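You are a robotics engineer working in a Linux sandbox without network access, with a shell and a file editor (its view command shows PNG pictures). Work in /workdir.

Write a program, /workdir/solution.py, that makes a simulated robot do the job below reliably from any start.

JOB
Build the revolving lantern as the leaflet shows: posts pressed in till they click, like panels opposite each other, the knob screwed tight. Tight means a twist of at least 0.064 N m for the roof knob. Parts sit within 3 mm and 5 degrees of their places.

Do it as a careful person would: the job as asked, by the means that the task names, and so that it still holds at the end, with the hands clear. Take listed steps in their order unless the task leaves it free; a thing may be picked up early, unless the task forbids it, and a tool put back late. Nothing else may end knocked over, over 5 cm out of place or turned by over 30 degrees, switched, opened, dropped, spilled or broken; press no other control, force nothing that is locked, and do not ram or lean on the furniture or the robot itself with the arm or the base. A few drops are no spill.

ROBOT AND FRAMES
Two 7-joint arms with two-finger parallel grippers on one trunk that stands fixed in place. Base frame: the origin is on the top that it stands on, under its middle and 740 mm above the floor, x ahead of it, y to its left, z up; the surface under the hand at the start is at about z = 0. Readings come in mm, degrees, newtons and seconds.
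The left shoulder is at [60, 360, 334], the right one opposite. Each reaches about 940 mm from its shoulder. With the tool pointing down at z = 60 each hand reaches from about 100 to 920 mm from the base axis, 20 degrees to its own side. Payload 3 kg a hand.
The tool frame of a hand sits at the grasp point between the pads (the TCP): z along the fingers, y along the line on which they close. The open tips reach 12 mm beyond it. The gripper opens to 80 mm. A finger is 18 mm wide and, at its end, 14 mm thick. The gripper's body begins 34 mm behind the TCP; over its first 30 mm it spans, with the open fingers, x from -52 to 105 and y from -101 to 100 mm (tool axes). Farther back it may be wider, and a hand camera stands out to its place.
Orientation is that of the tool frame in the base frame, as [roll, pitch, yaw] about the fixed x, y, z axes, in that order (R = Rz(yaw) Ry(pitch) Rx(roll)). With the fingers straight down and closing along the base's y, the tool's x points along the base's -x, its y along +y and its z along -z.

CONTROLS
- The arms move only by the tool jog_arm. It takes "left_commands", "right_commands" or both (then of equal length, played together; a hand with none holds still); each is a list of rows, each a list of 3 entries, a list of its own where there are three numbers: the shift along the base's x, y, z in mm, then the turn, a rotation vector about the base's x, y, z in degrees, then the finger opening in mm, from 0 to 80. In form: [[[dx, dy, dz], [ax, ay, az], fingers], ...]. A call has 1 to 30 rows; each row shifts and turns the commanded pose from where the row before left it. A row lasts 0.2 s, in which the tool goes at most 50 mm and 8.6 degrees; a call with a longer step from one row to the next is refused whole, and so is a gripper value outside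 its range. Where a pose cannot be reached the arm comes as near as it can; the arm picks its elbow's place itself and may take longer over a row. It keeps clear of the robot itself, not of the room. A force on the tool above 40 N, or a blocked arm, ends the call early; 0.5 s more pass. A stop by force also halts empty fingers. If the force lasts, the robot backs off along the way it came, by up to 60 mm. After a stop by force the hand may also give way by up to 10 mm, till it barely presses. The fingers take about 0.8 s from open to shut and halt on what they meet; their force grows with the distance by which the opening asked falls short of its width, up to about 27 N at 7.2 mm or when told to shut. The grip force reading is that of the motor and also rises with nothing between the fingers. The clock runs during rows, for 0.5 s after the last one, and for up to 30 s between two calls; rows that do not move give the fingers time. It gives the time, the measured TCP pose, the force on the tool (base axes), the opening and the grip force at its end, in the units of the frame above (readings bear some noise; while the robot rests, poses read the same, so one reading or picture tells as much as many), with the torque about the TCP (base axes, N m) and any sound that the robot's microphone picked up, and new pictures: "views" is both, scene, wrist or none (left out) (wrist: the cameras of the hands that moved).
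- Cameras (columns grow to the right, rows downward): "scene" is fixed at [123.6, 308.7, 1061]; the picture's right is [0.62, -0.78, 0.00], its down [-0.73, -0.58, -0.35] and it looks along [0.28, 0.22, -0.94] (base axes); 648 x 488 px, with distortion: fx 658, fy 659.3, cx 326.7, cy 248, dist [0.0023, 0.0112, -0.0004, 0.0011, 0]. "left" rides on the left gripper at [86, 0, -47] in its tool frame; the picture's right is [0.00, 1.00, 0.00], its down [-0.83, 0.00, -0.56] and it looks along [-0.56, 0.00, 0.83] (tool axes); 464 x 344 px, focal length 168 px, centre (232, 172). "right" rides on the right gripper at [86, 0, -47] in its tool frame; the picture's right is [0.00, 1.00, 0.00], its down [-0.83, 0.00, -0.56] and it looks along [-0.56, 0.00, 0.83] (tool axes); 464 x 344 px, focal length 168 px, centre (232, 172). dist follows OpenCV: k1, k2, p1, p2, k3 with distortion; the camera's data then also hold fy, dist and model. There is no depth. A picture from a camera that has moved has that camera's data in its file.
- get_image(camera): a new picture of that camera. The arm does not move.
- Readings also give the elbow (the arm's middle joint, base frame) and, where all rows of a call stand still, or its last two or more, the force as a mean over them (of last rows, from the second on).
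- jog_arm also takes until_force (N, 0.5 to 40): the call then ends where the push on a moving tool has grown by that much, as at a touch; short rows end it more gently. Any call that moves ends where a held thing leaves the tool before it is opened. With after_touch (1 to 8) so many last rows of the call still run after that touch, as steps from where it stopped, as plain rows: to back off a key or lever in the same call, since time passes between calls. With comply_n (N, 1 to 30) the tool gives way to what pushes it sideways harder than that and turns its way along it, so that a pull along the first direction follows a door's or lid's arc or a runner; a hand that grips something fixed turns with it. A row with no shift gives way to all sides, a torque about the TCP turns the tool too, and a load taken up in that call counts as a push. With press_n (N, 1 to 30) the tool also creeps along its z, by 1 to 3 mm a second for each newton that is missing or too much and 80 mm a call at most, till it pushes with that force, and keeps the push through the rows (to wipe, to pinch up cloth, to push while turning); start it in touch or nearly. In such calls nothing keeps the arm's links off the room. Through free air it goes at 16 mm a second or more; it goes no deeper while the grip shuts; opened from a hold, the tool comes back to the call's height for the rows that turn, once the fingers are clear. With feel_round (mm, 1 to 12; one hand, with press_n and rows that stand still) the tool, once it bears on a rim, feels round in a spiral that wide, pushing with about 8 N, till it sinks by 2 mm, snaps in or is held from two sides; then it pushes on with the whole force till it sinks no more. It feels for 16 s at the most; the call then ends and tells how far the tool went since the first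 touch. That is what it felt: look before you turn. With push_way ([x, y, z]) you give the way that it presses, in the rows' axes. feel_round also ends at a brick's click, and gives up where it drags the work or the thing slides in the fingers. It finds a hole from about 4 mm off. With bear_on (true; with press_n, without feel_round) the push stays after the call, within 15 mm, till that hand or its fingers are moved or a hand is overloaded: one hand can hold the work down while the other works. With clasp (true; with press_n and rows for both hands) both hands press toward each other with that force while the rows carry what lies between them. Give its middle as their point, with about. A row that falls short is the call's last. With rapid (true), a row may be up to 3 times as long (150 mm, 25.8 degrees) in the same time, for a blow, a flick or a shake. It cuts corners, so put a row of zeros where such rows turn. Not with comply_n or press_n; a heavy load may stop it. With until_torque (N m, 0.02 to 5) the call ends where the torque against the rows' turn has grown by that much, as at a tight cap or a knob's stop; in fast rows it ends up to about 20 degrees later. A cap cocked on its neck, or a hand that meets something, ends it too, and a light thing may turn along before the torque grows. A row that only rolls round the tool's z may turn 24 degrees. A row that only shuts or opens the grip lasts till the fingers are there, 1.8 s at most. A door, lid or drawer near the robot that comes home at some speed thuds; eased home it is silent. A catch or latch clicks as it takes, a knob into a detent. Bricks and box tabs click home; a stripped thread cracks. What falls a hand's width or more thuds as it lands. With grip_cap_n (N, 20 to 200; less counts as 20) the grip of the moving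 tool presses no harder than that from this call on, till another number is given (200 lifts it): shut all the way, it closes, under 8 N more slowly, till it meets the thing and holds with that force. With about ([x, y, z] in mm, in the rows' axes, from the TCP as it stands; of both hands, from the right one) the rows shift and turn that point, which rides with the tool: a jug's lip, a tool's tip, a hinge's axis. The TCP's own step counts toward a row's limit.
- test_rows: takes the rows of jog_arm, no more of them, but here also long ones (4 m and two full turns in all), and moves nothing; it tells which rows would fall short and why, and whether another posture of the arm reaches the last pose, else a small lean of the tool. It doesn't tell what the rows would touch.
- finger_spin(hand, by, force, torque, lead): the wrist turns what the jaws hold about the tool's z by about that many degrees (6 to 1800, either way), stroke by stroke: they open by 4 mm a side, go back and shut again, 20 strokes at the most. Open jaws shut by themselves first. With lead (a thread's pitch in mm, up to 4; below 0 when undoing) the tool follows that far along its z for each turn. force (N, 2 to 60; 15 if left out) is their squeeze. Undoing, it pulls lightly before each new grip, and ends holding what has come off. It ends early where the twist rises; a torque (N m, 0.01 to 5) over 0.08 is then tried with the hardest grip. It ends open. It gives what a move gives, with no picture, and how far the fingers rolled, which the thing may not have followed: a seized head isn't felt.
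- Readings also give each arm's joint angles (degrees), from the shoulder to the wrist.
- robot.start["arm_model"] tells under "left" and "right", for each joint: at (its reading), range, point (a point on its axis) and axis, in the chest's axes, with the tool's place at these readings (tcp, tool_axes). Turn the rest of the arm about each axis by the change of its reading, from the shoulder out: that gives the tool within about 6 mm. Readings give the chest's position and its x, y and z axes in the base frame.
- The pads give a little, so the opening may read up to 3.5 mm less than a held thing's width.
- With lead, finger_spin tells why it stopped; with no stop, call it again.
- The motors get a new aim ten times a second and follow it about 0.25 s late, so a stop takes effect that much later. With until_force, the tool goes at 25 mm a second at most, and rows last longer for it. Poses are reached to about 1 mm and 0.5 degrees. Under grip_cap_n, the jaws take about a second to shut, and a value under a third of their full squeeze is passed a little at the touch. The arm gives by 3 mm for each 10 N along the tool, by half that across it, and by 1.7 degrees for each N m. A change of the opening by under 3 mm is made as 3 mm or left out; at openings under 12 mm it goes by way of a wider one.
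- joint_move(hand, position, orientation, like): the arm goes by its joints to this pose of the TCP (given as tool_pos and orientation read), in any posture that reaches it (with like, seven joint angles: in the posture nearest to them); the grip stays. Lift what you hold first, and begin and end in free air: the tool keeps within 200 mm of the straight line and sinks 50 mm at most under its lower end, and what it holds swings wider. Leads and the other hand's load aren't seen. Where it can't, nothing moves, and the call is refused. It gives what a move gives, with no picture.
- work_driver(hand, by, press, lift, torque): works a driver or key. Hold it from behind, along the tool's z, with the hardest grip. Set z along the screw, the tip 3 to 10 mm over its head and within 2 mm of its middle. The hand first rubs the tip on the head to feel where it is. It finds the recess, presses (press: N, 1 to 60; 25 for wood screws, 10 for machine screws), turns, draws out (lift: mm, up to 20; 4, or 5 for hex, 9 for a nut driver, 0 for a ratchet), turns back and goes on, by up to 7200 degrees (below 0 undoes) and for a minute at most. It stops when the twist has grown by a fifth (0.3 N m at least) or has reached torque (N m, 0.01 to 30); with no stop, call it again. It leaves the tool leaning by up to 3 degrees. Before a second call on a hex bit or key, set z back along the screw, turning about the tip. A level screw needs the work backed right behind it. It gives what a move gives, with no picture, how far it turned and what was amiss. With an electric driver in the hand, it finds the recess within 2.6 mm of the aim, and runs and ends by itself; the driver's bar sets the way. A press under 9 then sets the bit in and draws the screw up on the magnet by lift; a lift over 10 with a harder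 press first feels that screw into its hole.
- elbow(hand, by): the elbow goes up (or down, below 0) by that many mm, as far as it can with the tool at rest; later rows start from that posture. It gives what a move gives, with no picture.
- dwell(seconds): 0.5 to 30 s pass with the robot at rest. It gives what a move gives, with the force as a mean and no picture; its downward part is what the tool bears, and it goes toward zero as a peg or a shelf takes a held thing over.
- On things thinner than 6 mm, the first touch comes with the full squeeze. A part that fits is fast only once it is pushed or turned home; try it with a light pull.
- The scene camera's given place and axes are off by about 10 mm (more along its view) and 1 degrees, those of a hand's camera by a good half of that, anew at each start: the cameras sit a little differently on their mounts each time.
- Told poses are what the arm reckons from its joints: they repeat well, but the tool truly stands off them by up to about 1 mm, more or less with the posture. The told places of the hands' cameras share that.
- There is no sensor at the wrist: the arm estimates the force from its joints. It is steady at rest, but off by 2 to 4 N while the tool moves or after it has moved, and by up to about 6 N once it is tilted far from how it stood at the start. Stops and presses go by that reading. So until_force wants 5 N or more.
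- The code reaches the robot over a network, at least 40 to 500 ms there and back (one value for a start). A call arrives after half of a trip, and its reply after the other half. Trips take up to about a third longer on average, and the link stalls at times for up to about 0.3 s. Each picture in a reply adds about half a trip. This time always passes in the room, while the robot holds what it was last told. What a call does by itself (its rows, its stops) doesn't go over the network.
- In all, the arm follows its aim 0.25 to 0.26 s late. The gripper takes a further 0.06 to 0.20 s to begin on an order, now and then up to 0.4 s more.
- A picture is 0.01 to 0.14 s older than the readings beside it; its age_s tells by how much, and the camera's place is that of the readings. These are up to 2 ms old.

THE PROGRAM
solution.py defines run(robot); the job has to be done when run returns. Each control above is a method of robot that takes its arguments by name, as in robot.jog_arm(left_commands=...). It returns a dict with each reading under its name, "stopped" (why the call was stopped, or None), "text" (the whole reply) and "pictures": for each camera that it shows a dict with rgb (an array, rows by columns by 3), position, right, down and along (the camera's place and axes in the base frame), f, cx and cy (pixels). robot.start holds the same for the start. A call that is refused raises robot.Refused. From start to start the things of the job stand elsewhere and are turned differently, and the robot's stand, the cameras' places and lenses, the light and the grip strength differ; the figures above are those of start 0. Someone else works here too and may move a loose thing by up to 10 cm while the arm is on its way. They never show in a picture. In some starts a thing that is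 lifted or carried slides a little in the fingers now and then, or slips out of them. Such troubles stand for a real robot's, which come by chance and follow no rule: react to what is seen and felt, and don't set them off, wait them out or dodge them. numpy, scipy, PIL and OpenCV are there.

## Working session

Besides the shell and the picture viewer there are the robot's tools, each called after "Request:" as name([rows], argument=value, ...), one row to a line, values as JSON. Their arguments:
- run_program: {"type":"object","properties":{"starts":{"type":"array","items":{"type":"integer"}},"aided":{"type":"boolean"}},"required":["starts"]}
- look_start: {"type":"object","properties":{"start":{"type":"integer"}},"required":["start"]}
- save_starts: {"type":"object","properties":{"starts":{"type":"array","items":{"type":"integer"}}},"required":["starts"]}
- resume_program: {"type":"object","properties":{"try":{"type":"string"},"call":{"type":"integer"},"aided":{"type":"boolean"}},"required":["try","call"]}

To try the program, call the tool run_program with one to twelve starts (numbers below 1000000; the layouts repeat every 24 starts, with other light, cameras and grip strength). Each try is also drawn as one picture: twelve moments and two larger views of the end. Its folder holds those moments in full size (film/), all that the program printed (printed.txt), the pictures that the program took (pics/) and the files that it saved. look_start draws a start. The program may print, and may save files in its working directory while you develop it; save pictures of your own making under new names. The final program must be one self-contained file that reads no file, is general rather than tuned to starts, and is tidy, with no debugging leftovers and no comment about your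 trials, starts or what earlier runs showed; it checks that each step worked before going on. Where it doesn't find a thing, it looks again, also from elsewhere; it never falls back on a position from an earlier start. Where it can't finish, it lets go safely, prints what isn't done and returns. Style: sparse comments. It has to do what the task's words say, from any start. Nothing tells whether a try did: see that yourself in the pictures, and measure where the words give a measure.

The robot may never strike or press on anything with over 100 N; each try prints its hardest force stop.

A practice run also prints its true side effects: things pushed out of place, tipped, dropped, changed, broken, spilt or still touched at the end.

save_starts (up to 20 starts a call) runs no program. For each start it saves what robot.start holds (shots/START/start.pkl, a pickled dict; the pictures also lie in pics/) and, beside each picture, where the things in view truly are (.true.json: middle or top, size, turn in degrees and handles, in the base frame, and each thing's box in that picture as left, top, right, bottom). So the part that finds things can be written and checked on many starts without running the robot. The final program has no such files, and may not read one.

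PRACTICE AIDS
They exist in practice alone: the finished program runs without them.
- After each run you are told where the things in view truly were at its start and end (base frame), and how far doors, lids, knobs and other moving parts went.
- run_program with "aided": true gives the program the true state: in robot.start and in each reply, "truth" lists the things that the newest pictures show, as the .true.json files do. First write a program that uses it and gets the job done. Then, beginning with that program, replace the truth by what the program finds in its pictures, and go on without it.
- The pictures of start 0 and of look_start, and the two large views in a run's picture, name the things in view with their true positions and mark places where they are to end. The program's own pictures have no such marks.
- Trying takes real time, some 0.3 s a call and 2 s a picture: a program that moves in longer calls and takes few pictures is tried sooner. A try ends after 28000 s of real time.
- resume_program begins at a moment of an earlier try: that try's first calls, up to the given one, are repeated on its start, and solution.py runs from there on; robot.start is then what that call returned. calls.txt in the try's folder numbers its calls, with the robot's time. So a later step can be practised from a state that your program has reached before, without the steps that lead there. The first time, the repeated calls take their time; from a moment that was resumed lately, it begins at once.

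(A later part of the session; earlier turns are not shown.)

View /workdir/tmp/leaf.png

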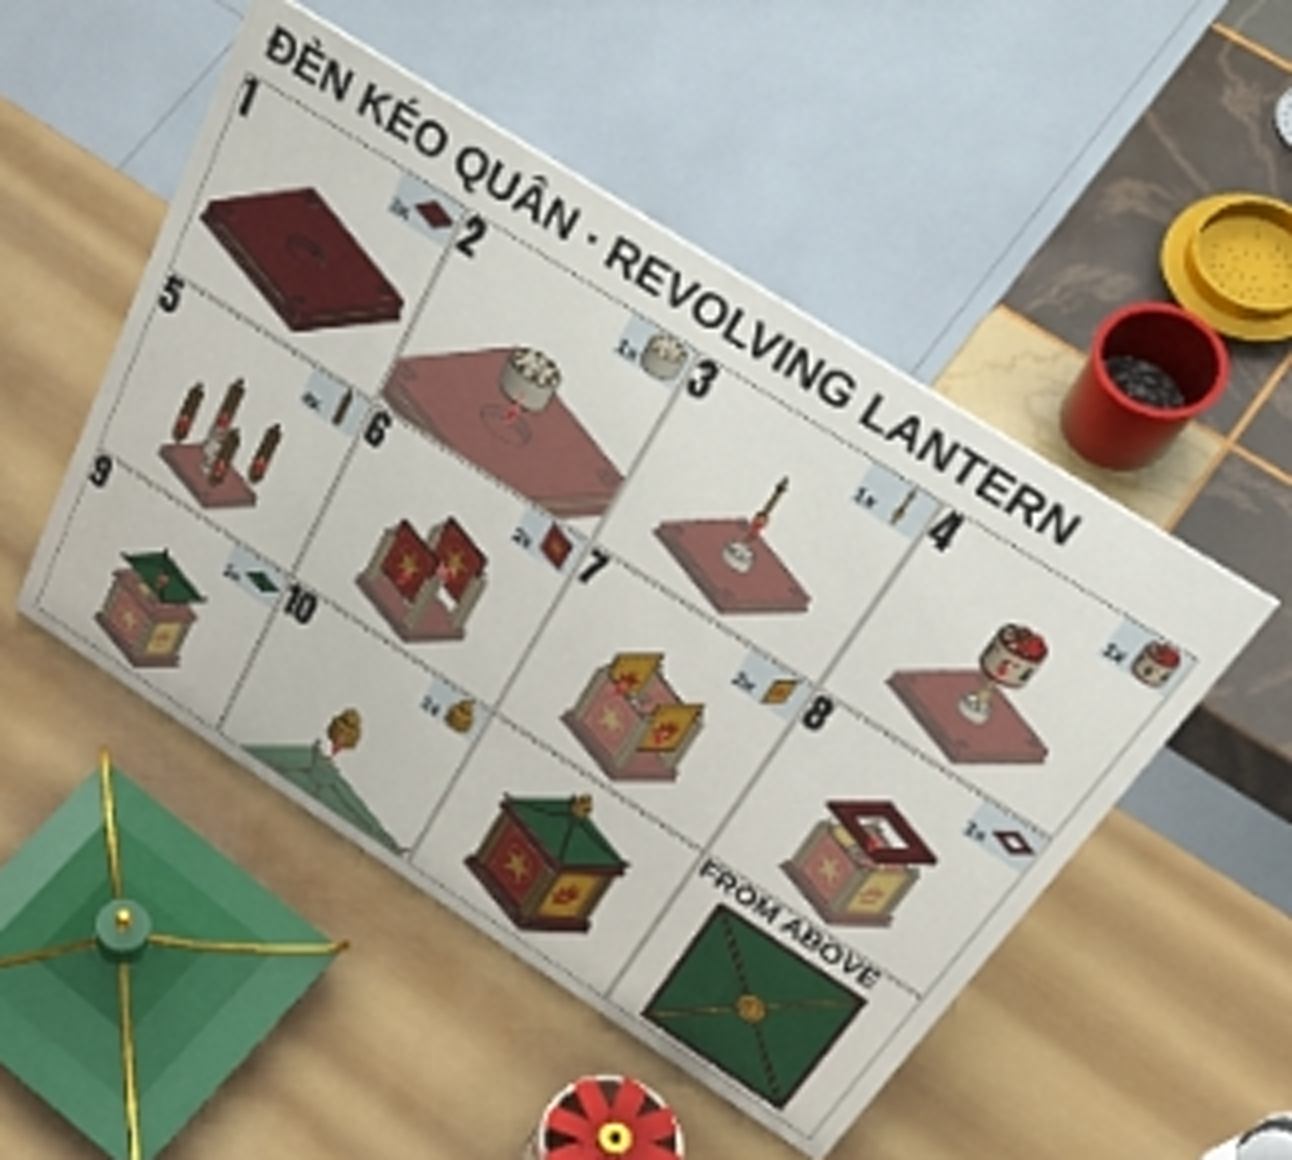

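View /workdir/tmp/m0.png

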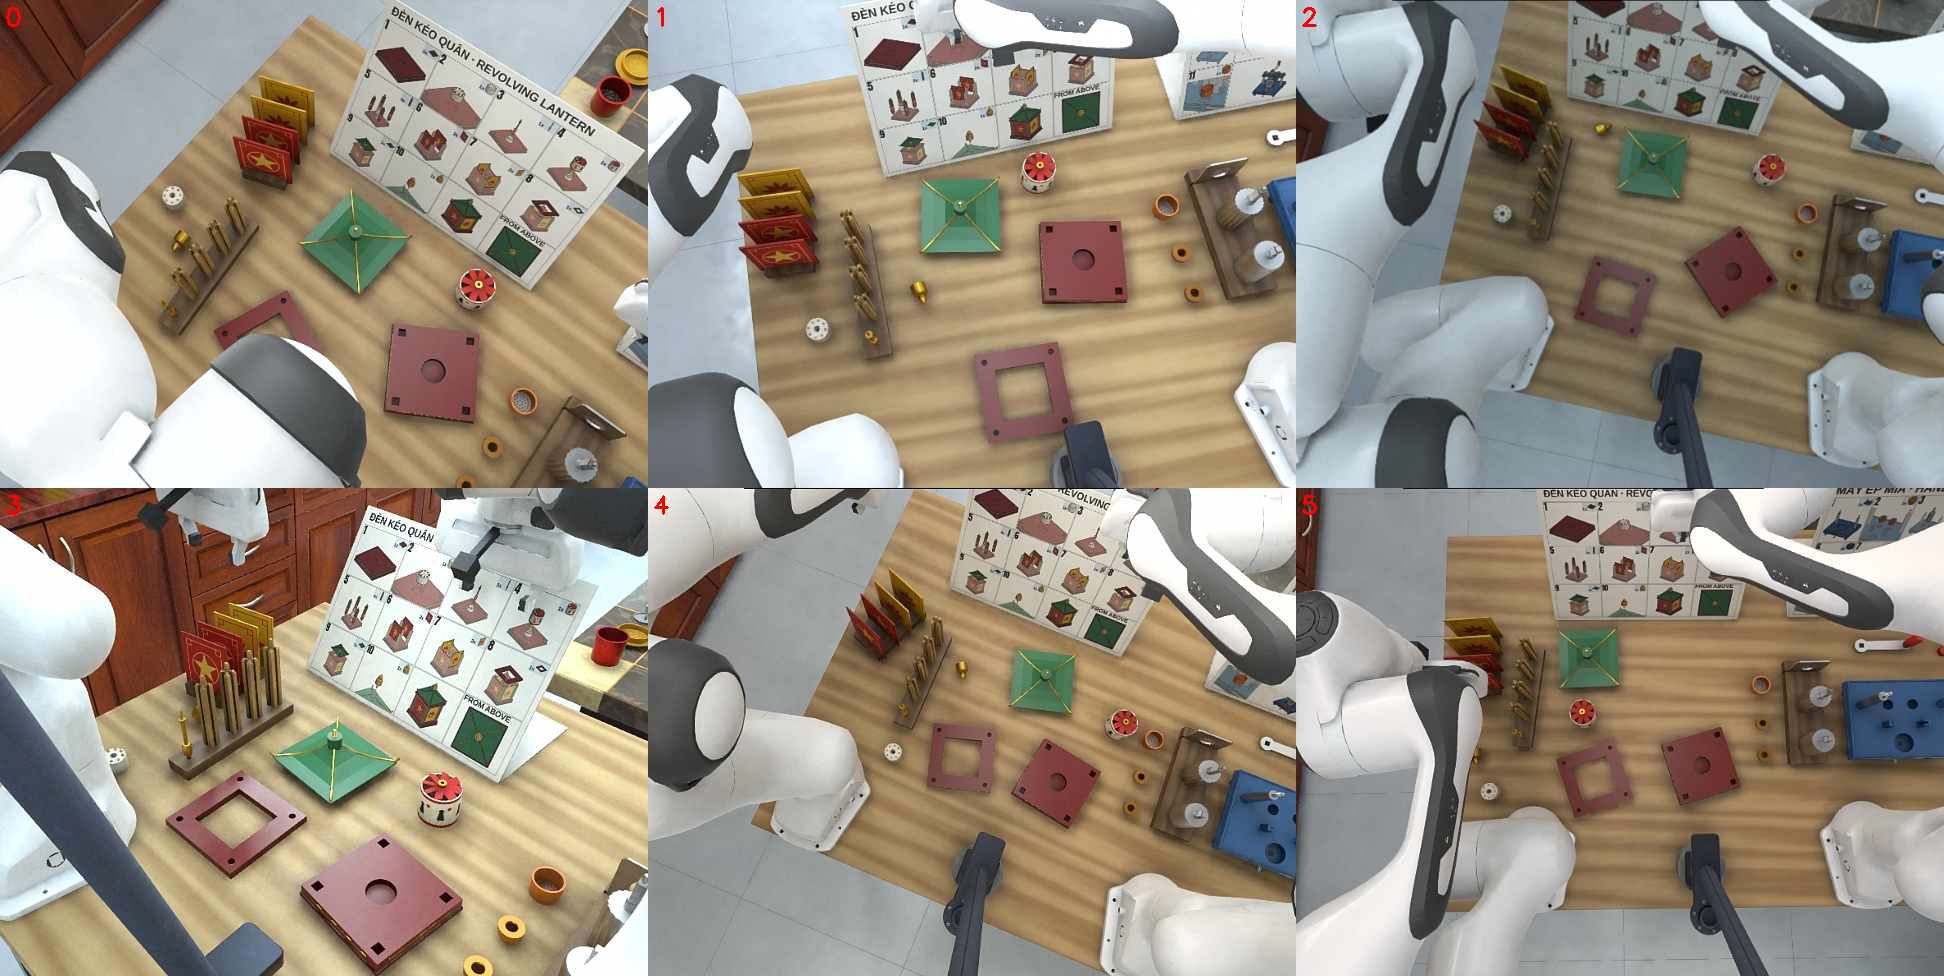

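View /workdir/tmp/m1.png

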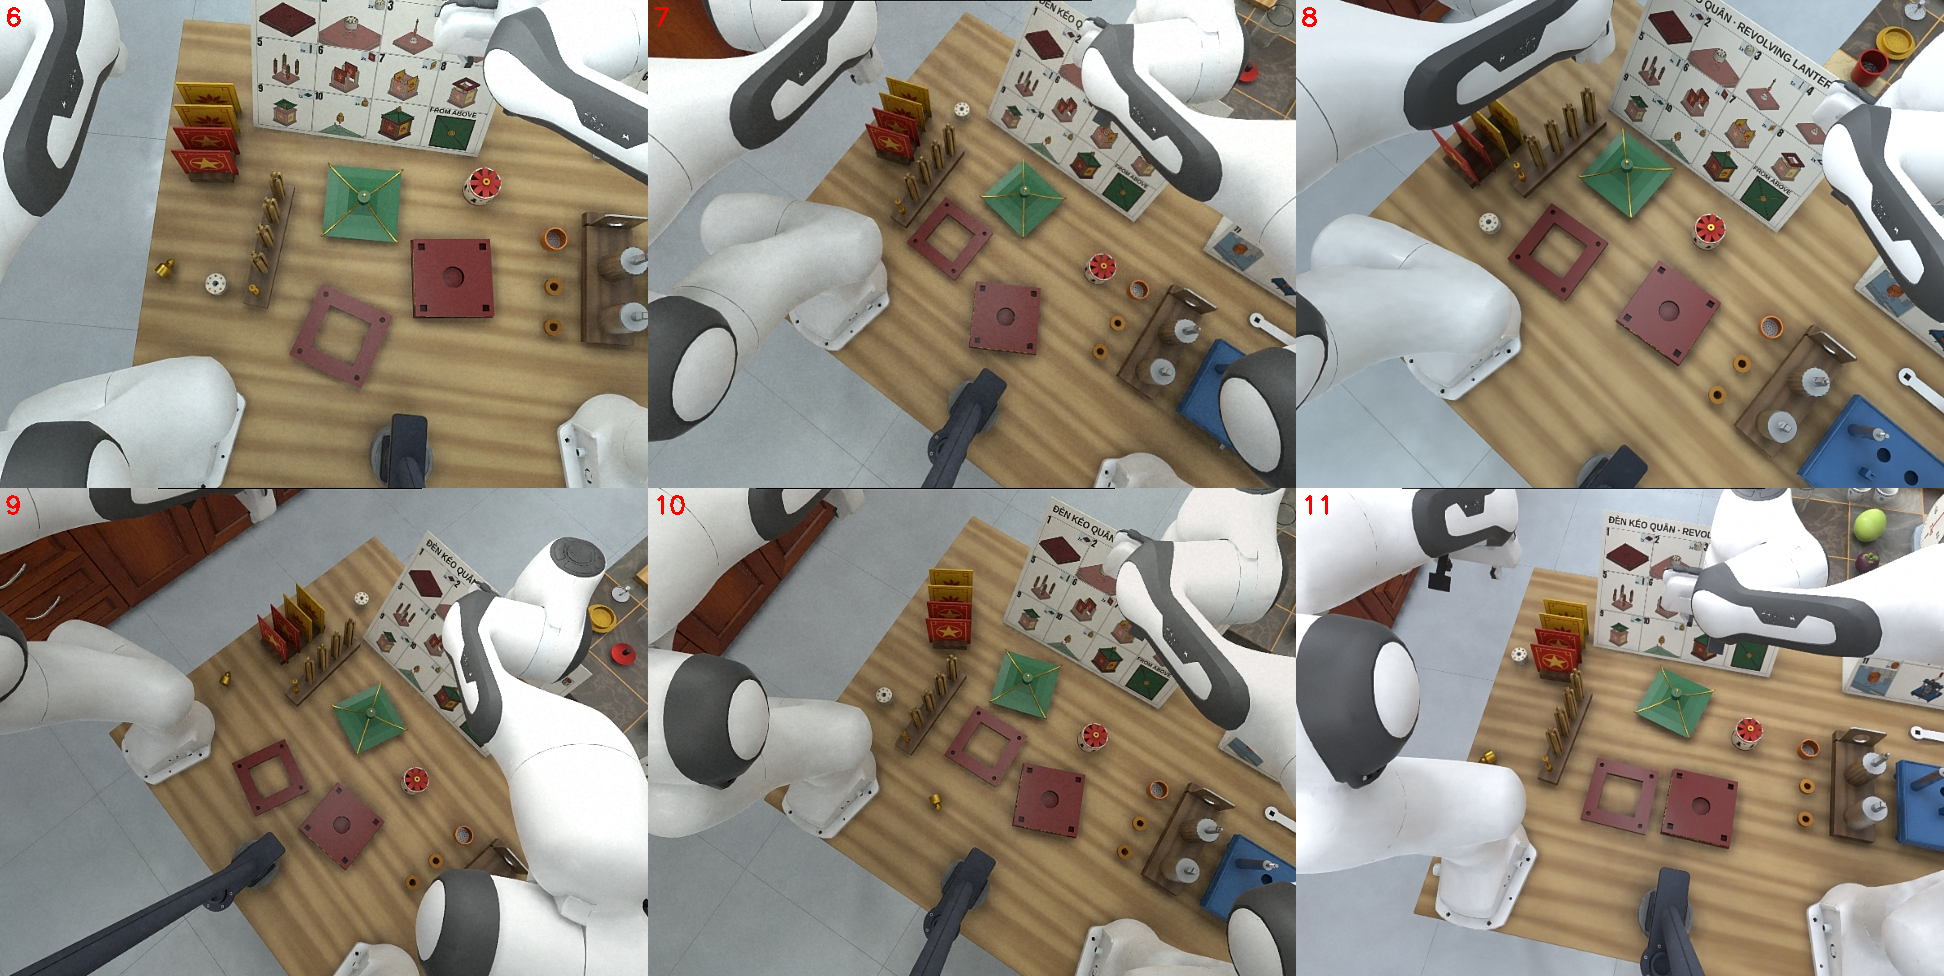

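View /workdir/tmp/m2.png

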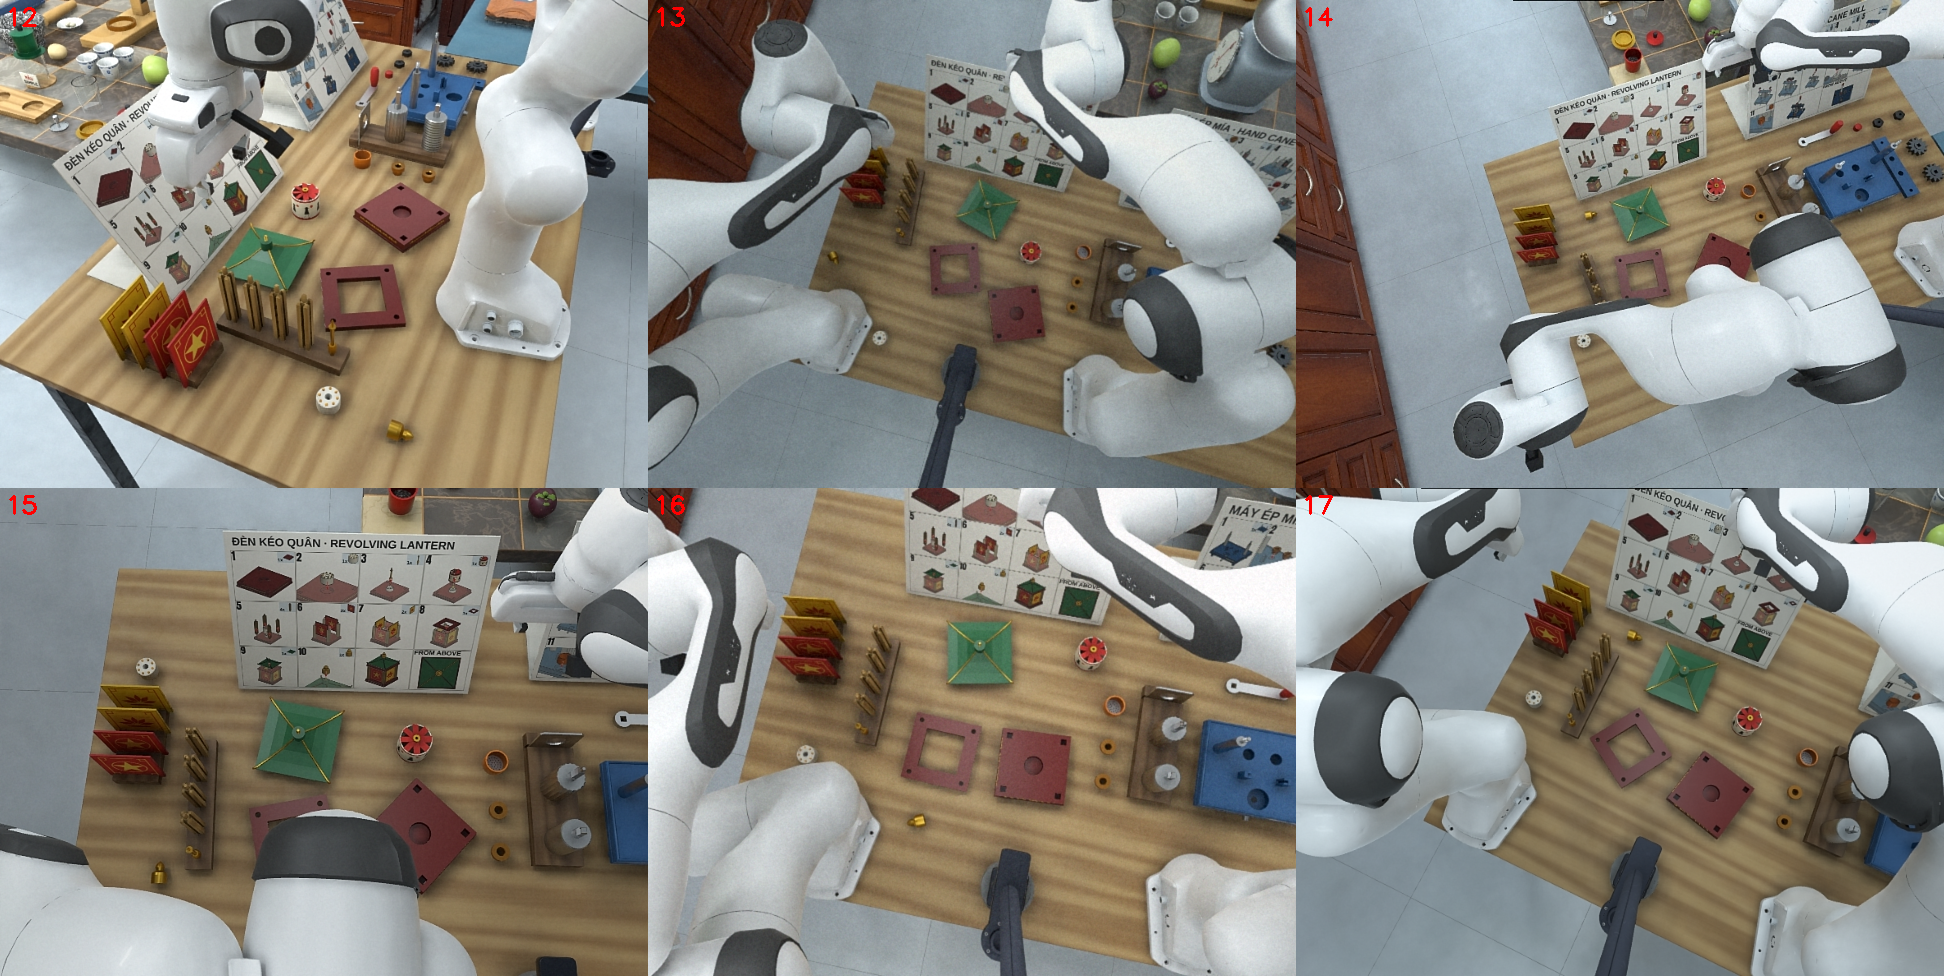

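View /workdir/tmp/m3.png

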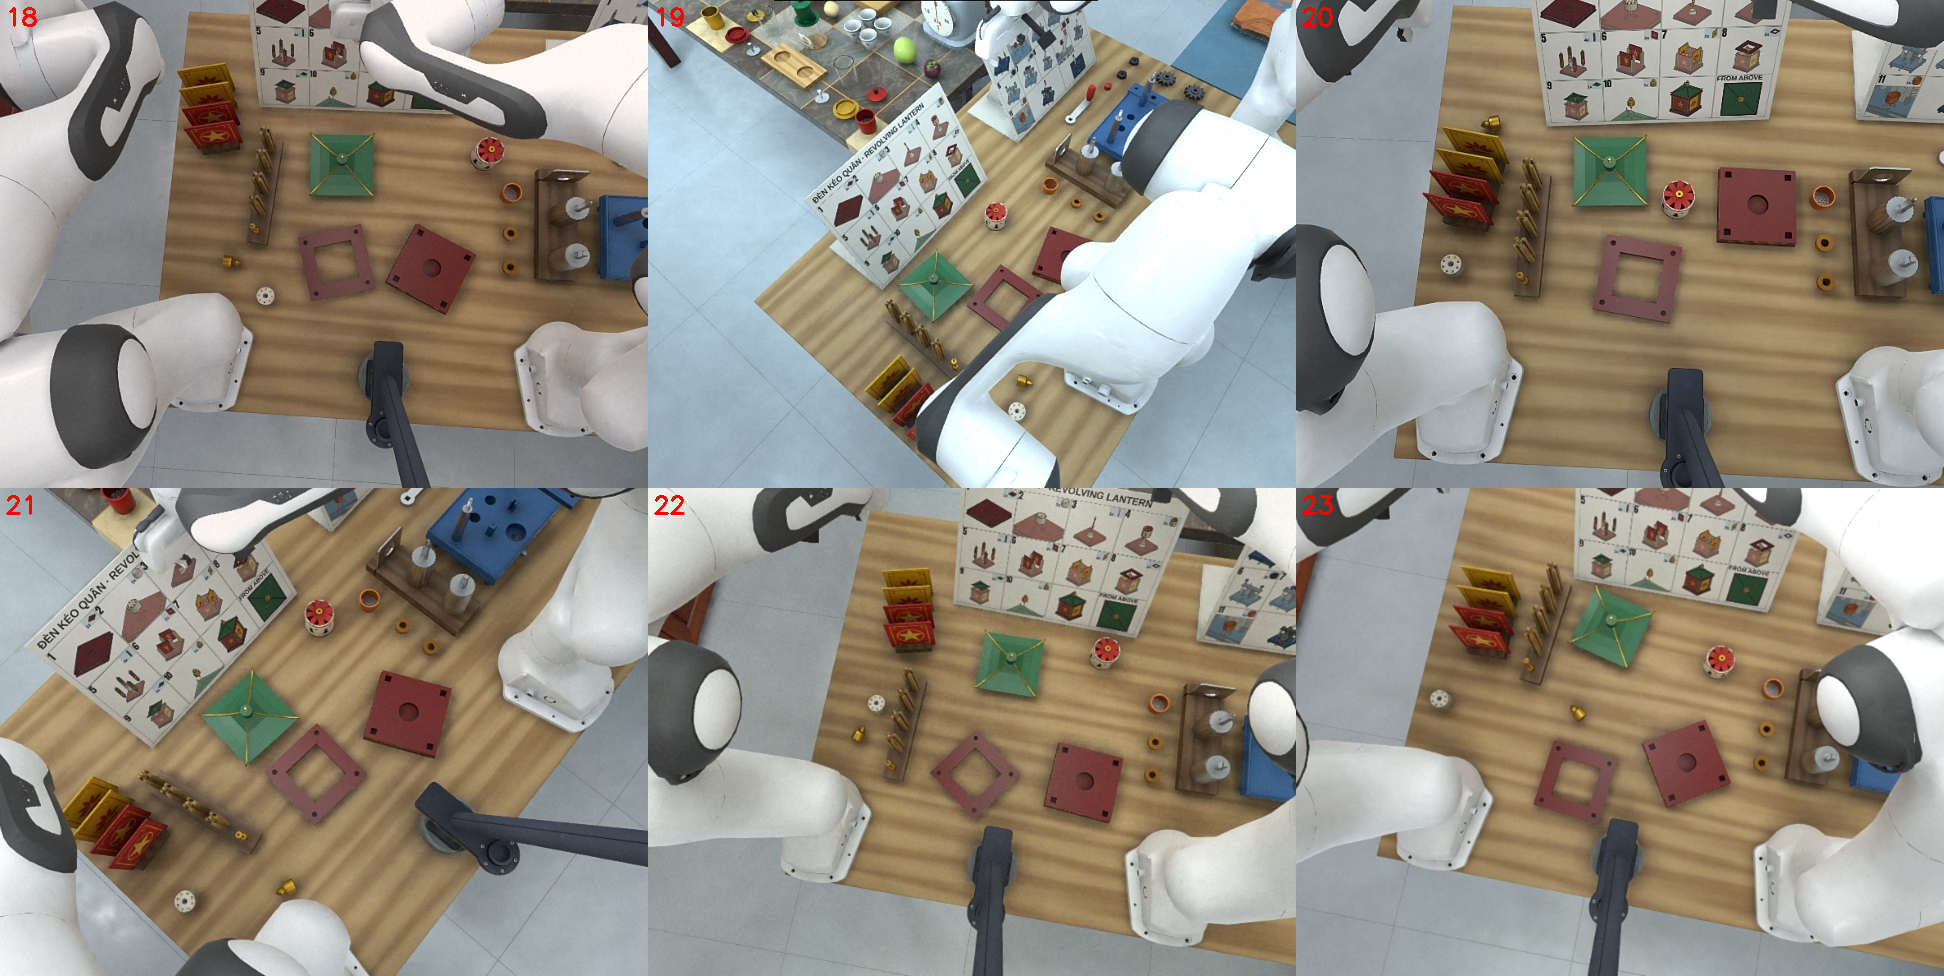

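```bash
cd /workdir; cat > tmp/lay.py <<'E'
import json,pickle,numpy as np
for s in range(24):
    d=pickle.load(open(f'shots/{s}/start.pkl','rb'))
    th={}
    for c in ('scene','left','right'):
        for t in json.load(open(f'shots/{s}/pics/000_{c}.true.json'))['things']:
            th[(t['name'],tuple(t['centre']))]=t
    print(s,'L',d['left_tool_pos'],d['left_orientation'][2],'R',d['right_tool_pos'],'sh',d['arm_model']['left']['point'][0][:2],d['chest position'],'cam',d['pictures']['scene']['position'].round(),d['pictures']['scene']['f'],d['pictures']['left']['f'])
    out=[]
    for (n,c),t in sorted(th.items()):
        if n in('feed guide',):continue
        if any(w in n for w in('lantern','lamp','spindle','drum','top frame','post','roof')):
            out.append(f"{n.split()[0][0] if 'panel' in n else ''}{n.split()[-1][:4]}({c[0]:.0f},{c[1]:.0f}|{t['yaw']:.0f})")
    print('   ',' '.join(out))
E
python3 tmp/lay.py
```

```text
0 L [69.4, 780.2, 253.4] 180.0 R [480.1, 69.5, 272.8] sh [60.0, 360.0] [0.1, -0.2, 334.2] cam [ 124.  309. 1061.] 658.0 167.5
    spin(162,666|-85) post(207,669|-85) post(252,673|-85) post(297,677|-85) post(342,680|-85) base(344,285|-150) roof(443,513|-94) drum(491,307|103) rpane(450,713|-71) rpane(488,726|-71) knob(259,748|168) lamp(315,811|-50) fram(219,514|68) ypane(526,739|-71) ypane(564,752|-71)
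1 L [485.3, 461.8, 248.0] 179.9 R [630.7, 19.2, 250.6] sh [60.0, 360.0] [0.2, 0.0, 333.9] cam [ 88. 163. 984.] 613.1 167.5
    spin(261,274|-89) post(306,274|-89) post(351,275|-89) post(396,275|-89) post(441,275|-89) base(326,-86|-101) leaf(651,8|-88) roof(447,99|-101) drum(493,-48|36) rpane(421,395|-94) rpane(461,392|-94) knob(325,189|-175) lamp(300,362|163) fram(139,59|178) ypane(501,390|-94) ypane(541,387|-94)
2 L [392.4, 501.0, 323.2] -179.7 R [610.5, 70.8, 312.0] sh [60.0, 360.0] [-0.0, -0.0, 333.9] cam [ 144.  153. 1014.] 481.2 167.5
    spin(249,337|-90) post(294,337|-90) post(339,336|-90) post(384,336|-90) post(429,336|-90) base(240,-70|135) leaf(635,135|-90) roof(430,135|-87) drum(462,-105|117) rpane(403,442|-102) rpane(442,433|-102) knob(486,250|-43) lamp(260,417|-75) fram(141,154|-96) ypane(481,425|-102) ypane(521,417|-102)
3 L [387.4, 429.1, 279.3] -179.9 R [604.3, 92.9, 243.1] sh [60.0, 360.0] [0.1, 0.0, 334.0] cam [-157. -294.  649.] 638.7 167.5
    spin(238,353|-89) post(283,354|-89) post(328,355|-89) post(373,356|-89) post(418,357|-89) base(241,-12|-99) leaf(629,195|-94) roof(386,194|174) drum(413,24|158) rpane(375,475|-82) rpane(415,480|-82) knob(319,421|-117) lamp(162,435|-45) fram(210,216|0) ypane(454,486|-82) ypane(494,492|-82)
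4 L [484.7, 465.0, 306.0] -180.0 R [556.1, -65.4, 341.2] sh [60.0, 360.0] [-0.0, -0.0, 333.8] cam [  68.   56. 1009.] 478.0 167.5
    spin(240,260|-90) post(285,260|-90) post(330,260|-90) post(375,260|-90) post(420,260|-90) base(228,-90|80) leaf(647,81|-91) roof(425,16|-165) drum(393,-173|87) rpane(364,398|-111) rpane(401,384|-111) knob(378,186|-149) lamp(157,253|99) fram(202,116|107) ypane(438,369|-111) ypane(476,354|-111)
5 L [308.3, 448.4, 351.2] 180.0 R [577.7, 8.5, 312.7] sh [60.0, 360.0] [0.0, 0.2, 333.9] cam [ 153.  160. 1014.] 466.1 167.5
    spin(285,380|-97) post(329,375|-97) post(374,369|-97) post(419,363|-97) post(463,357|-97) base(214,-11|-74) leaf(649,99|-91) roof(460,233|2) drum(331,245|-149) rpane(398,473|-87) rpane(438,475|-87) knob(241,484|167) lamp(165,451|-175) fram(190,222|-162) ypane(478,477|-87) ypane(518,479|-87)
6 L [466.9, 502.0, 349.4] -179.9 R [555.9, -63.5, 307.7] sh [60.0, 360.0] [-0.2, 0.0, 334.0] cam [ 140.  134. 1008.] 571.0 167.5
    spin(248,265|-97) post(293,259|-97) post(338,254|-97) post(382,249|-97) post(427,244|-97) base(306,-74|-85) leaf(643,93|-93) roof(426,95|-90) drum(472,-116|94) rpane(462,373|-86) rpane(502,376|-86) knob(281,429|-29) lamp(257,339|-40) fram(189,113|-110) ypane(542,378|-86) ypane(582,381|-86)
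7 L [324.0, 502.7, 330.3] 180.0 R [563.4, 91.0, 288.4] sh [60.0, 360.0] [0.1, -0.1, 334.0] cam [ 63.  45. 964.] 446.8 167.5
    spin(240,360|-90) post(285,360|-90) post(330,360|-90) post(375,360|-90) post(420,360|-90) base(182,47|-151) leaf(631,136|-93) roof(423,164|79) drum(380,-59|-116) rpane(346,468|-73) rpane(384,480|-73) knob(161,427|155) lamp(523,404|99) fram(256,245|-93) ypane(422,492|-73) ypane(461,503|-73)
8 L [427.6, 460.8, 352.2] -179.9 R [609.8, 23.0, 253.5] sh [60.0, 360.0] [0.2, -0.0, 334.1] cam [142.  79. 988.] 531.8 167.5
    spin(304,482|-94) post(349,478|-94) post(394,475|-94) post(439,471|-94) post(483,468|-94) base(292,107|95) leaf(635,261|-88) roof(447,341|-89) drum(454,146|160) rpane(246,593|-93) rpane(286,590|-93) lamp(199,473|167) fram(245,339|5) ypane(326,588|-93) ypane(366,586|-93)
9 L [414.3, 499.2, 353.2] 180.0 R [606.6, -6.5, 256.2] sh [60.0, 360.0] [0.0, 0.0, 333.9] cam [ 135.  -67. 1010.] 430.4 167.5
    spin(320,250|-85) post(365,254|-85) post(409,258|-85) post(454,263|-85) post(499,267|-85) base(198,-58|99) leaf(647,54|-88) roof(411,89|166) drum(387,-91|6) rpane(353,376|-87) rpane(393,378|-87) knob(213,393|41) lamp(606,338|20) fram(143,132|-14) ypane(433,379|-87) ypane(473,381|-87)
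10 L [415.3, 560.9, 352.8] 179.9 R [560.1, -12.5, 330.1] sh [60.0, 360.0] [-0.1, -0.1, 333.9] cam [  64.   29. 1036.] 464.8 167.5
    spin(188,271|-91) post(233,270|-91) post(278,269|-91) post(323,269|-91) post(368,268|-91) base(245,-61|-159) leaf(654,41|-89) roof(444,120|15) drum(412,-72|36) rpane(443,326|-60) rpane(478,346|-60) knob(107,141|-144) lamp(247,377|-139) fram(275,120|-90) ypane(512,367|-60) ypane(547,387|-60)
11 L [491.5, 458.3, 296.1] 180.0 R [485.1, 9.7, 261.5] sh [60.0, 360.0] [-0.0, 0.1, 334.0] cam [-47.  79. 942.] 466.5 167.5
    spin(233,282|-97) post(278,276|-97) post(322,271|-97) post(367,266|-97) post(412,260|-97) base(219,-39|179) leaf(656,53|-90) roof(446,50|73) drum(394,-115|-150) rpane(470,326|-88) rpane(510,327|-88) knob(233,424|133) lamp(493,425|-30) fram(213,127|-92) ypane(550,329|-88) ypane(590,330|-88)
12 L [441.7, 506.0, 286.9] -180.0 R [557.4, 52.5, 321.3] sh [60.0, 360.0] [0.0, -0.1, 334.1] cam [  73. 1022.  748.] 541.6 167.5
    spin(251,565|-91) post(296,564|-91) post(341,563|-91) post(386,562|-91) post(431,561|-91) base(250,197|64) roof(445,411|-87) drum(441,248|118) hold(341,563|89) rpane(440,653|-91) rpane(480,652|-91) knob(111,644|170) lamp(226,638|11) fram(254,424|27) ypane(520,651|-91) ypane(560,651|-91)
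13 L [434.6, 333.7, 324.5] 180.0 R [636.7, -44.2, 301.4] sh [60.0, 360.0] [-0.1, 0.0, 334.1] cam [ 140.   -9. 1037.] 372.4 167.5
    spin(314,247|-85) post(359,251|-85) post(404,255|-85) post(448,259|-85) post(493,263|-85) base(182,-108|111) leaf(649,45|-90) roof(447,39|73) drum(351,-106|103) rpane(387,376|-80) rpane(426,383|-80) knob(204,417|-137) lamp(31,231|92) fram(261,85|-72) ypane(466,390|-80) ypane(505,397|-80)
14 L [68.7, 779.6, 283.9] -180.0 R [650.5, 41.2, 254.5] sh [60.0, 360.0] [-0.0, -0.1, 334.0] cam [  96.  563. 1111.] 395.6 167.5
    spin(171,573|-89) post(216,574|-89) post(261,574|-89) post(306,575|-89) post(351,576|-89) base(216,210|-136) roof(440,380|-178) drum(429,146|-67) rpane(415,691|-102) rpane(454,682|-102) knob(490,513|-102) lamp(156,655|98) fram(268,440|169) ypane(493,673|-102) ypane(532,665|-102)
15 L [68.8, 779.7, 291.7] 180.0 R [517.1, 28.9, 281.6] sh [60.0, 360.0] [-0.1, 0.2, 334.1] cam [  92.  337. 1060.] 618.7 167.5
    spin(213,554|-87) post(258,556|-87) post(302,558|-87) post(347,560|-87) post(392,562|-87) base(261,185|-43) roof(420,395|81) drum(417,193|48) rpane(352,675|-90) rpane(392,675|-90) knob(184,617|11) lamp(549,682|122) fram(244,396|12) ypane(432,675|-90) ypane(472,675|-90)
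16 L [326.9, 505.3, 326.0] 180.0 R [552.4, 5.0, 336.2] sh [60.0, 360.0] [-0.1, -0.0, 333.9] cam [ 114.   73. 1026.] 512.2 167.5
    spin(242,332|-91) post(287,332|-91) post(332,331|-91) post(377,331|-91) post(422,330|-91) base(239,-10|-177) leaf(654,111|-89) roof(451,140|101) drum(486,-84|133) rpane(342,462|-83) rpane(381,467|-83) knob(87,198|106) lamp(175,441|62) fram(234,177|-92) ypane(421,472|-83) ypane(461,477|-83)
17 L [415.9, 508.3, 298.4] 179.9 R [660.3, 17.0, 254.1] sh [60.0, 360.0] [0.1, 0.2, 333.9] cam [  39.   47. 1013.] 452.4 167.5
    spin(240,260|-90) post(285,260|-90) post(330,260|-90) post(375,260|-90) post(420,260|-90) base(226,-84|166) leaf(650,117|-89) roof(451,79|-89) drum(409,-96|-122) rpane(402,401|-92) rpane(442,399|-92) knob(503,221|-81) lamp(260,371|-59) fram(250,121|-123) ypane(482,398|-92) ypane(522,396|-92)
18 L [456.8, 479.7, 298.2] 180.0 R [557.4, 37.1, 277.7] sh [60.0, 360.0] [0.2, 0.1, 333.9] cam [ 124.  109. 1036.] 501.4 167.5
    spin(276,272|-95) post(320,268|-95) post(365,265|-95) post(410,261|-95) post(455,257|-95) base(223,-90|65) leaf(653,84|-89) roof(431,106|-88) drum(469,-196|-175) rpane(464,369|-78) rpane(503,378|-78) knob(211,320|-107) lamp(146,245|87) fram(224,105|-74) ypane(542,386|-78) ypane(581,395|-78)
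19 L [68.4, 779.9, 247.2] -179.9 R [581.2, 7.6, 333.8] sh [60.0, 360.0] [0.1, 0.2, 333.9] cam [  84.  718. 1051.] 453.3 167.5
    spin(273,585|-91) post(318,584|-91) post(363,583|-91) post(408,582|-91) post(453,582|-91) base(232,201|107) roof(442,463|174) drum(442,223|71) rpane(244,703|-94) rpane(284,701|-94) knob(136,509|-164) lamp(113,571|-23) fram(284,383|-89) ypane(324,698|-94) ypane(364,695|-94)
20 L [500.5, 464.7, 305.1] 179.9 R [589.7, -56.2, 325.1] sh [60.0, 360.0] [-0.1, -0.2, 334.0] cam [  31.   99. 1004.] 571.3 167.5
    spin(210,270|-91) post(255,269|-91) post(300,268|-91) post(345,267|-91) post(390,267|-91) base(370,-132|89) leaf(625,59|-85) roof(424,136|3) drum(371,12|-5) rpane(325,389|-98) rpane(364,383|-98) knob(509,365|93) lamp(236,405|-159) fram(230,77|-98) ypane(404,377|-98) ypane(443,371|-98)
21 L [492.1, 457.2, 257.7] -180.0 R [583.6, -56.3, 262.6] sh [60.0, 360.0] [-0.1, 0.1, 334.0] cam [ 103.  203. 1026.] 554.1 167.5
    spin(263,254|-81) post(308,261|-81) post(352,268|-81) post(396,275|-81) post(441,283|-81) base(186,-118|-65) leaf(609,38|-90) roof(410,83|-96) drum(437,-153|96) rpane(386,380|-86) rpane(426,383|-86) knob(149,275|72) lamp(268,403|-110) fram(245,82|174) ypane(466,386|-86) ypane(506,389|-86)
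22 L [558.4, 373.8, 290.6] 180.0 R [676.4, -153.4, 336.2] sh [60.0, 360.0] [0.0, 0.1, 334.0] cam [  48.   30. 1051.] 495.3 167.5
    spin(162,234|-93) post(207,232|-93) post(252,230|-93) post(297,228|-93) post(342,225|-93) base(199,-163|-6) leaf(644,-36|-93) roof(430,28|-91) drum(481,-171|165) rpane(445,248|-77) rpane(484,257|-77) knob(226,323|-6) lamp(294,300|-159) fram(179,65|-37) ypane(523,266|-77) ypane(562,274|-77)
23 L [523.4, 421.3, 309.8] 180.0 R [683.6, -21.8, 297.6] sh [60.0, 360.0] [-0.1, -0.1, 333.9] cam [ 101.   25. 1032.] 498.3 167.5
    spin(333,242|-95) post(378,238|-95) post(423,234|-95) post(468,230|-95) post(513,225|-95) base(207,-102|-148) leaf(650,-7|-89) roof(456,100|76) drum(422,-131|30) rpane(366,345|-88) rpane(406,347|-88) knob(268,136|53) lamp(240,413|122) fram(128,109|174) ypane(446,348|-88) ypane(486,349|-88)
```

```bash
cd /workdir; cat > tmp/lay2.py <<'E'
import json,pickle,numpy as np
seen={}
for s in range(24):
    for c in ('scene','left','right'):
        for t in json.load(open(f'shots/{s}/pics/000_{c}.true.json'))['things']:
            seen.setdefault(t['name'],{})[(s,tuple(t['centre']))]=t
for n,v in seen.items():
    k,t=next(iter(v.items()))
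    print(n,len(v),k[0],{a:b for a,b in t.items() if a not in('box','name')}, set(tuple(x['size']) for x in v.values()))
E
python3 tmp/lay2.py; python3 -c "
import cv2,numpy as np
a=cv2.imread('shots/3/pics/000_scene.png')[110:488,90:520]
cv2.imwrite('tmp/a.png',cv2.resize(a,None,fx=3,fy=3,interpolation=cv2.INTER_CUBIC))"
```

```text
lantern base 24 0 {'centre': [344.0, 285.0, 11.0], 'size': [140.0, 140.0, 22.0], 'yaw': -150.0, 'tilt': 0, 'foot_top_z': [0.0, 22.0]} {(140.0, 140.0, 22.0)}
red lantern panel 48 0 {'centre': [450.0, 713.0, 59.0], 'size': [98.0, 3.0, 108.0], 'yaw': -71.0, 'tilt': 2, 'foot_top_z': [5.0, 113.0]} {(98.0, 3.0, 108.0)}
yellow lantern panel 48 0 {'centre': [526.0, 739.0, 59.0], 'size': [98.0, 3.0, 108.0], 'yaw': -71.0, 'tilt': 2, 'foot_top_z': [5.0, 113.0]} {(98.0, 3.0, 108.0)}
round lamp 24 0 {'centre': [315.0, 811.0, 12.0], 'size': [36.0, 36.0, 24.0], 'yaw': -50.0, 'tilt': 0, 'foot_top_z': [0.0, 24.0]} {(36.0, 36.0, 24.0)}
brass spindle 24 0 {'centre': [162.0, 666.0, 56.0], 'size': [14.0, 14.0, 104.0], 'yaw': -85.0, 'tilt': 0, 'foot_top_z': [4.0, 108.0]} {(14.0, 14.0, 104.0)}
picture drum 24 0 {'centre': [491.0, 307.0, 29.0], 'size': [57.0, 56.0, 58.0], 'yaw': 103.0, 'tilt': 0, 'foot_top_z': [0.0, 58.0]} {(57.0, 56.0, 58.0)}
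top frame 24 0 {'centre': [219.0, 514.0, 6.0], 'size': [136.0, 136.0, 11.0], 'yaw': 68.0, 'tilt': 0, 'foot_top_z': [0.0, 11.0]} {(136.0, 136.0, 11.0)}
lantern roof 24 0 {'centre': [443.0, 513.0, 36.0], 'size': [132.0, 132.0, 72.0], 'yaw': -94.0, 'tilt': 0, 'foot_top_z': [0.0, 72.0]} {(132.0, 132.0, 72.0)}
grooved post 96 0 {'centre': [342.0, 680.0, 75.0], 'size': [18.0, 18.0, 137.0], 'yaw': -85.0, 'tilt': 0, 'foot_top_z': [6.0, 143.0]} {(18.0, 18.0, 137.0)}
roof knob 23 0 {'centre': [259.0, 748.0, 13.0], 'size': [26.0, 26.0, 36.0], 'yaw': 168.0, 'tilt': 90, 'foot_top_z': [0.0, 26.0]} {(26.0, 26.0, 36.0)}
feed guide 5 0 {'centre': [421.0, 55.0, 46.0], 'size': [72.0, 3.0, 84.0], 'yaw': -90.0, 'tilt': 2, 'foot_top_z': [4.0, 88.0]} {(72.0, 3.0, 84.0)}
lantern leaflet 19 1 {'centre': [651.0, 8.0, 133.0], 'size': [420.0, 193.0, 265.0], 'yaw': -88.0, 'tilt': 0, 'foot_top_z': [0.0, 265.0]} {(420.0, 193.0, 265.0)}
post holder 1 12 {'centre': [341.0, 563.0, 10.0], 'size': [44.0, 224.0, 19.0], 'yaw': 89.0, 'tilt': 0, 'foot_top_z': [0.0, 19.0]} {(44.0, 224.0, 19.0)}
```

View /workdir/tmp/a.png

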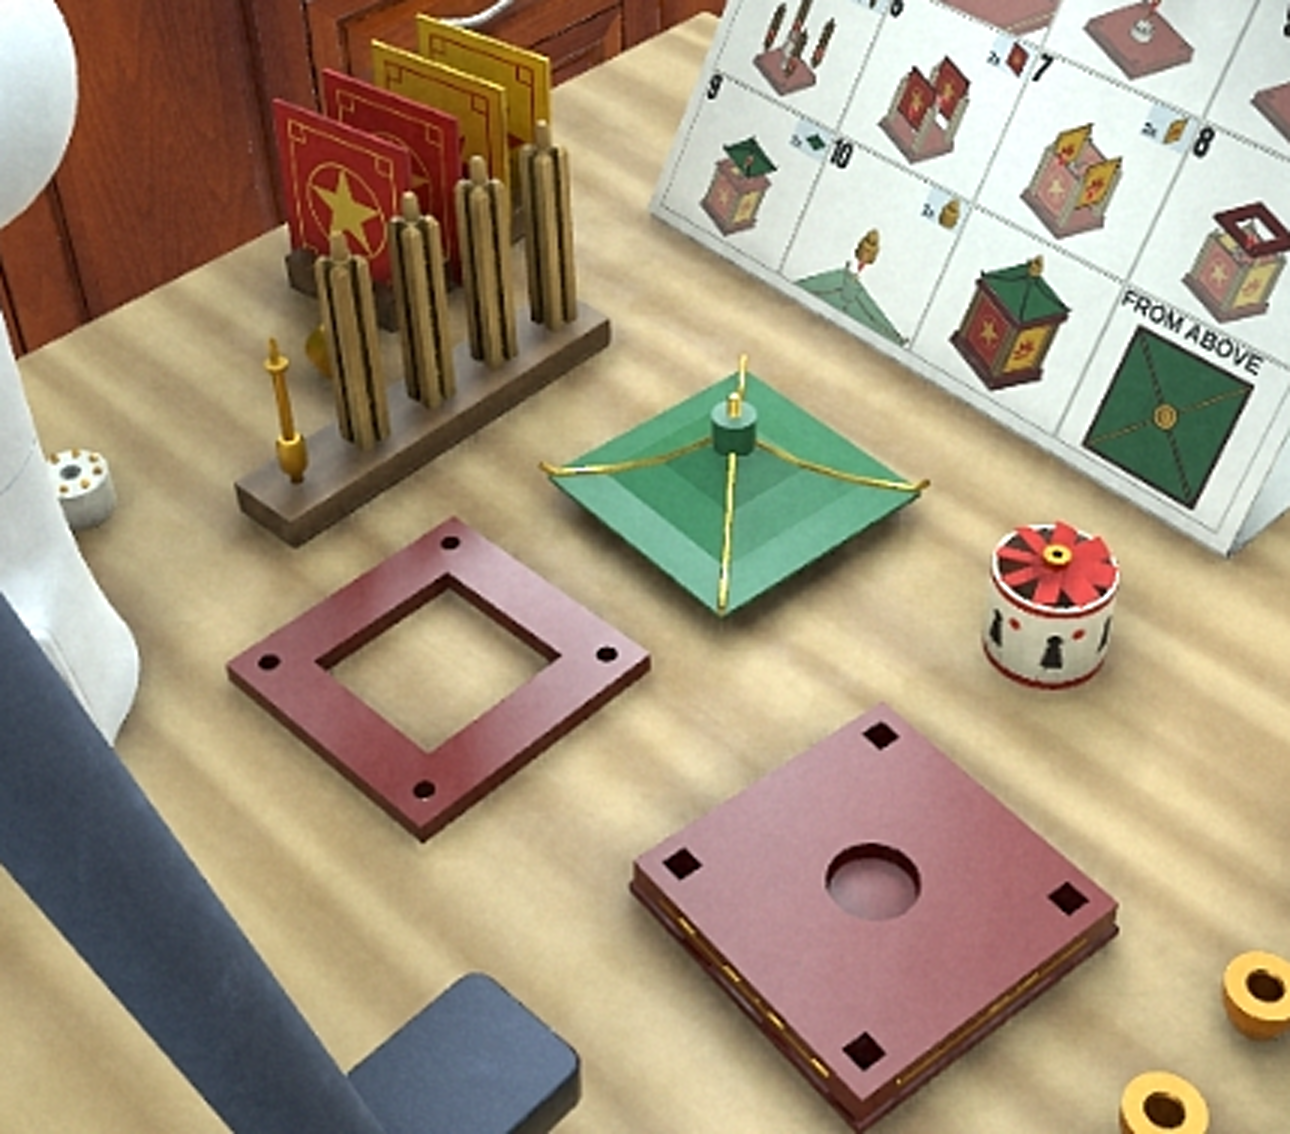

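```bash
cd /workdir; mkdir -p dev; cat > dev/xlib.py <<'E'
import numpy as np, pickle, time, json
from scipy.spatial.transform import Rotation as Rot
np.set_printoptions(precision=2, suppress=True, linewidth=150)
def rpy(o): return Rot.from_euler('xyz', o, degrees=True).as_matrix()
def rv(v): return Rot.from_rotvec(np.array(v,float), degrees=True).as_matrix()
def down(yaw, tilt=0.0):
    # yaw: direction in which the camera looks; tilt>0: fingers point that way
    return rv([0,0,yaw]) @ rv([0,-tilt,0]) @ np.diag([-1.0,1,-1])
class X:
    def __init__(s, robot):
        s.r=robot; s.last=robot.start; s.log=[]; s.gap={}; s.cmd={}
        for h in('left','right'):
            s.cmd[h]=s.pose(h); s.gap[h]=min(80,round(s.last[h+'_finger_gap']))
        s.truth={}
        s.note(robot.start)
    def note(s,r):
        for t in r.get('truth',[]) or []:
            pass
    def pose(s,h): return np.array(s.last[h+'_tool_pos'],float), rpy(s.last[h+'_orientation'])
    def rows(s,h,p,R,gap,step=45,ang=8,frm=None):
        p0,R0=frm or s.cmd[h]
        d=np.array(p,float)-p0; w=Rot.from_matrix(R@R0.T).as_rotvec(degrees=True)
        n=int(max(1,np.ceil(np.linalg.norm(d)/step),np.ceil(np.linalg.norm(w)/ang)))
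        return [[(d/n).tolist(),(w/n).tolist(),float(gap)] for _ in range(n)]
    def go(s,h,p=None,R=None,gap=None,step=45,ang=8,still=0,tag='',show=True,**kw):
        p=s.cmd[h][0] if p is None else np.array(p,float)
        R=s.cmd[h][1] if R is None else R
        if gap is not None: s.gap[h]=gap
        rows=s.rows(h,p,R,s.gap[h],step,ang)+[[[0,0,0],[0,0,0],float(s.gap[h])]]*still
        views=kw.pop('views',None)
        while rows:
            part,rows=rows[:30],rows[30:]
            k=dict(kw)
            if views and not rows: k['views']=views
            s.last=s.r.jog_arm(**{h+'_commands':part},**k)
            if s.last['stopped']: break
        s.cmd[h]=(p,R)
        q,Q=s.pose(h)
        if show: s.show(h,tag,' err',q-p,'%.2f'%np.degrees(Rot.from_matrix(Q@R.T).magnitude()))
        if s.last['stopped'] or kw.get('press_n'): s.cmd[h]=(q,Q)
        if s.last.get('pictures'): s.keep(h,tag)
        return s.last
    def show(s,h,tag,*a):
        L=s.last
        print(tag,'t',L['clock'],'p',L[h+'_tool_pos'],*a,'F',L[h+'_wrist_force'],'gap',L[h+'_finger_gap'],L[h+'_grasp_force'],'stop',L['stopped'])
    def keep(s,h,tag):
        s.log.append(dict(tag=tag,hand=h,**{k:v for k,v in s.last.items()}))
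    def save(s): pickle.dump(s.log,open('log.pkl','wb'))
def truth(start):
    out={}
    for t in start['truth']: out.setdefault(t['name'],[]).append(t)
    return out
E
cat > dev/e1.py <<'E'
def run(robot):
    x=X(robot)
    print(type(robot.start['truth']), str(robot.start['truth'])[:600])
    h='left'
    r=x.go(h,[200,720,300],down(0),tag='a',views='wrist')
    print(r['text']); print({k:type(v) for k,v in r.items()}); print(str(r['truth'])[:500])
    r=robot.test_rows(left_commands=[[[0,-250,0],[0,0,0],80],[[0,0,-200],[0,0,0],80],[[0,-80,0],[0,0,0],80]])
    print(r)
    r=robot.test_rows(left_commands=[[[100,0,0],[0,0,0],80]])
    print(r)
    def look(tag,target,yaw,dist,tilt=0,off=0):
        R=down(yaw,tilt)
        al=R@np.array([-0.5626,0,0.8267])
        al=rv(R[:,1]*off)@al
        cam=np.array(target,float)-al*dist
        p=cam-R@np.array([86,0,-47.])
        c=x.cmd[h][0]
        x.go(h,[c[0],c[1],max(c[2],230)],show=False)
        x.go(h,[p[0],p[1],max(p[2],230)],R,show=False)
        x.go(h,p,R,tag=tag,views='wrist')
        print('   q',x.last[h+'_joint angles'])
    look('lamp',[315,811,12],90,110)
    look('knob',[259,748,13],150,110)
    look('knob2',[259,748,13],100,110)
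    look('spin',[162,666,70],90,150,off=0)
    look('posts',[297,677,110],90,120)
    look('posts2',[297,677,110],0,120)
    look('panels',[450,713,80],19,140)
    look('roof',[443,513,50],0,110)
    look('frame',[219,514,5],45,150)
    look('drum',[491,307,50],0,100)
    look('base',[344,285,22],0,130)
    look('base2',[344,285,22],-60,130)
    x.go(h,[400,300,400],down(0),tag='high',views='both')
    x.save()
E
cat dev/xlib.py dev/e1.py > solution.py
```

```text
(no output)
```

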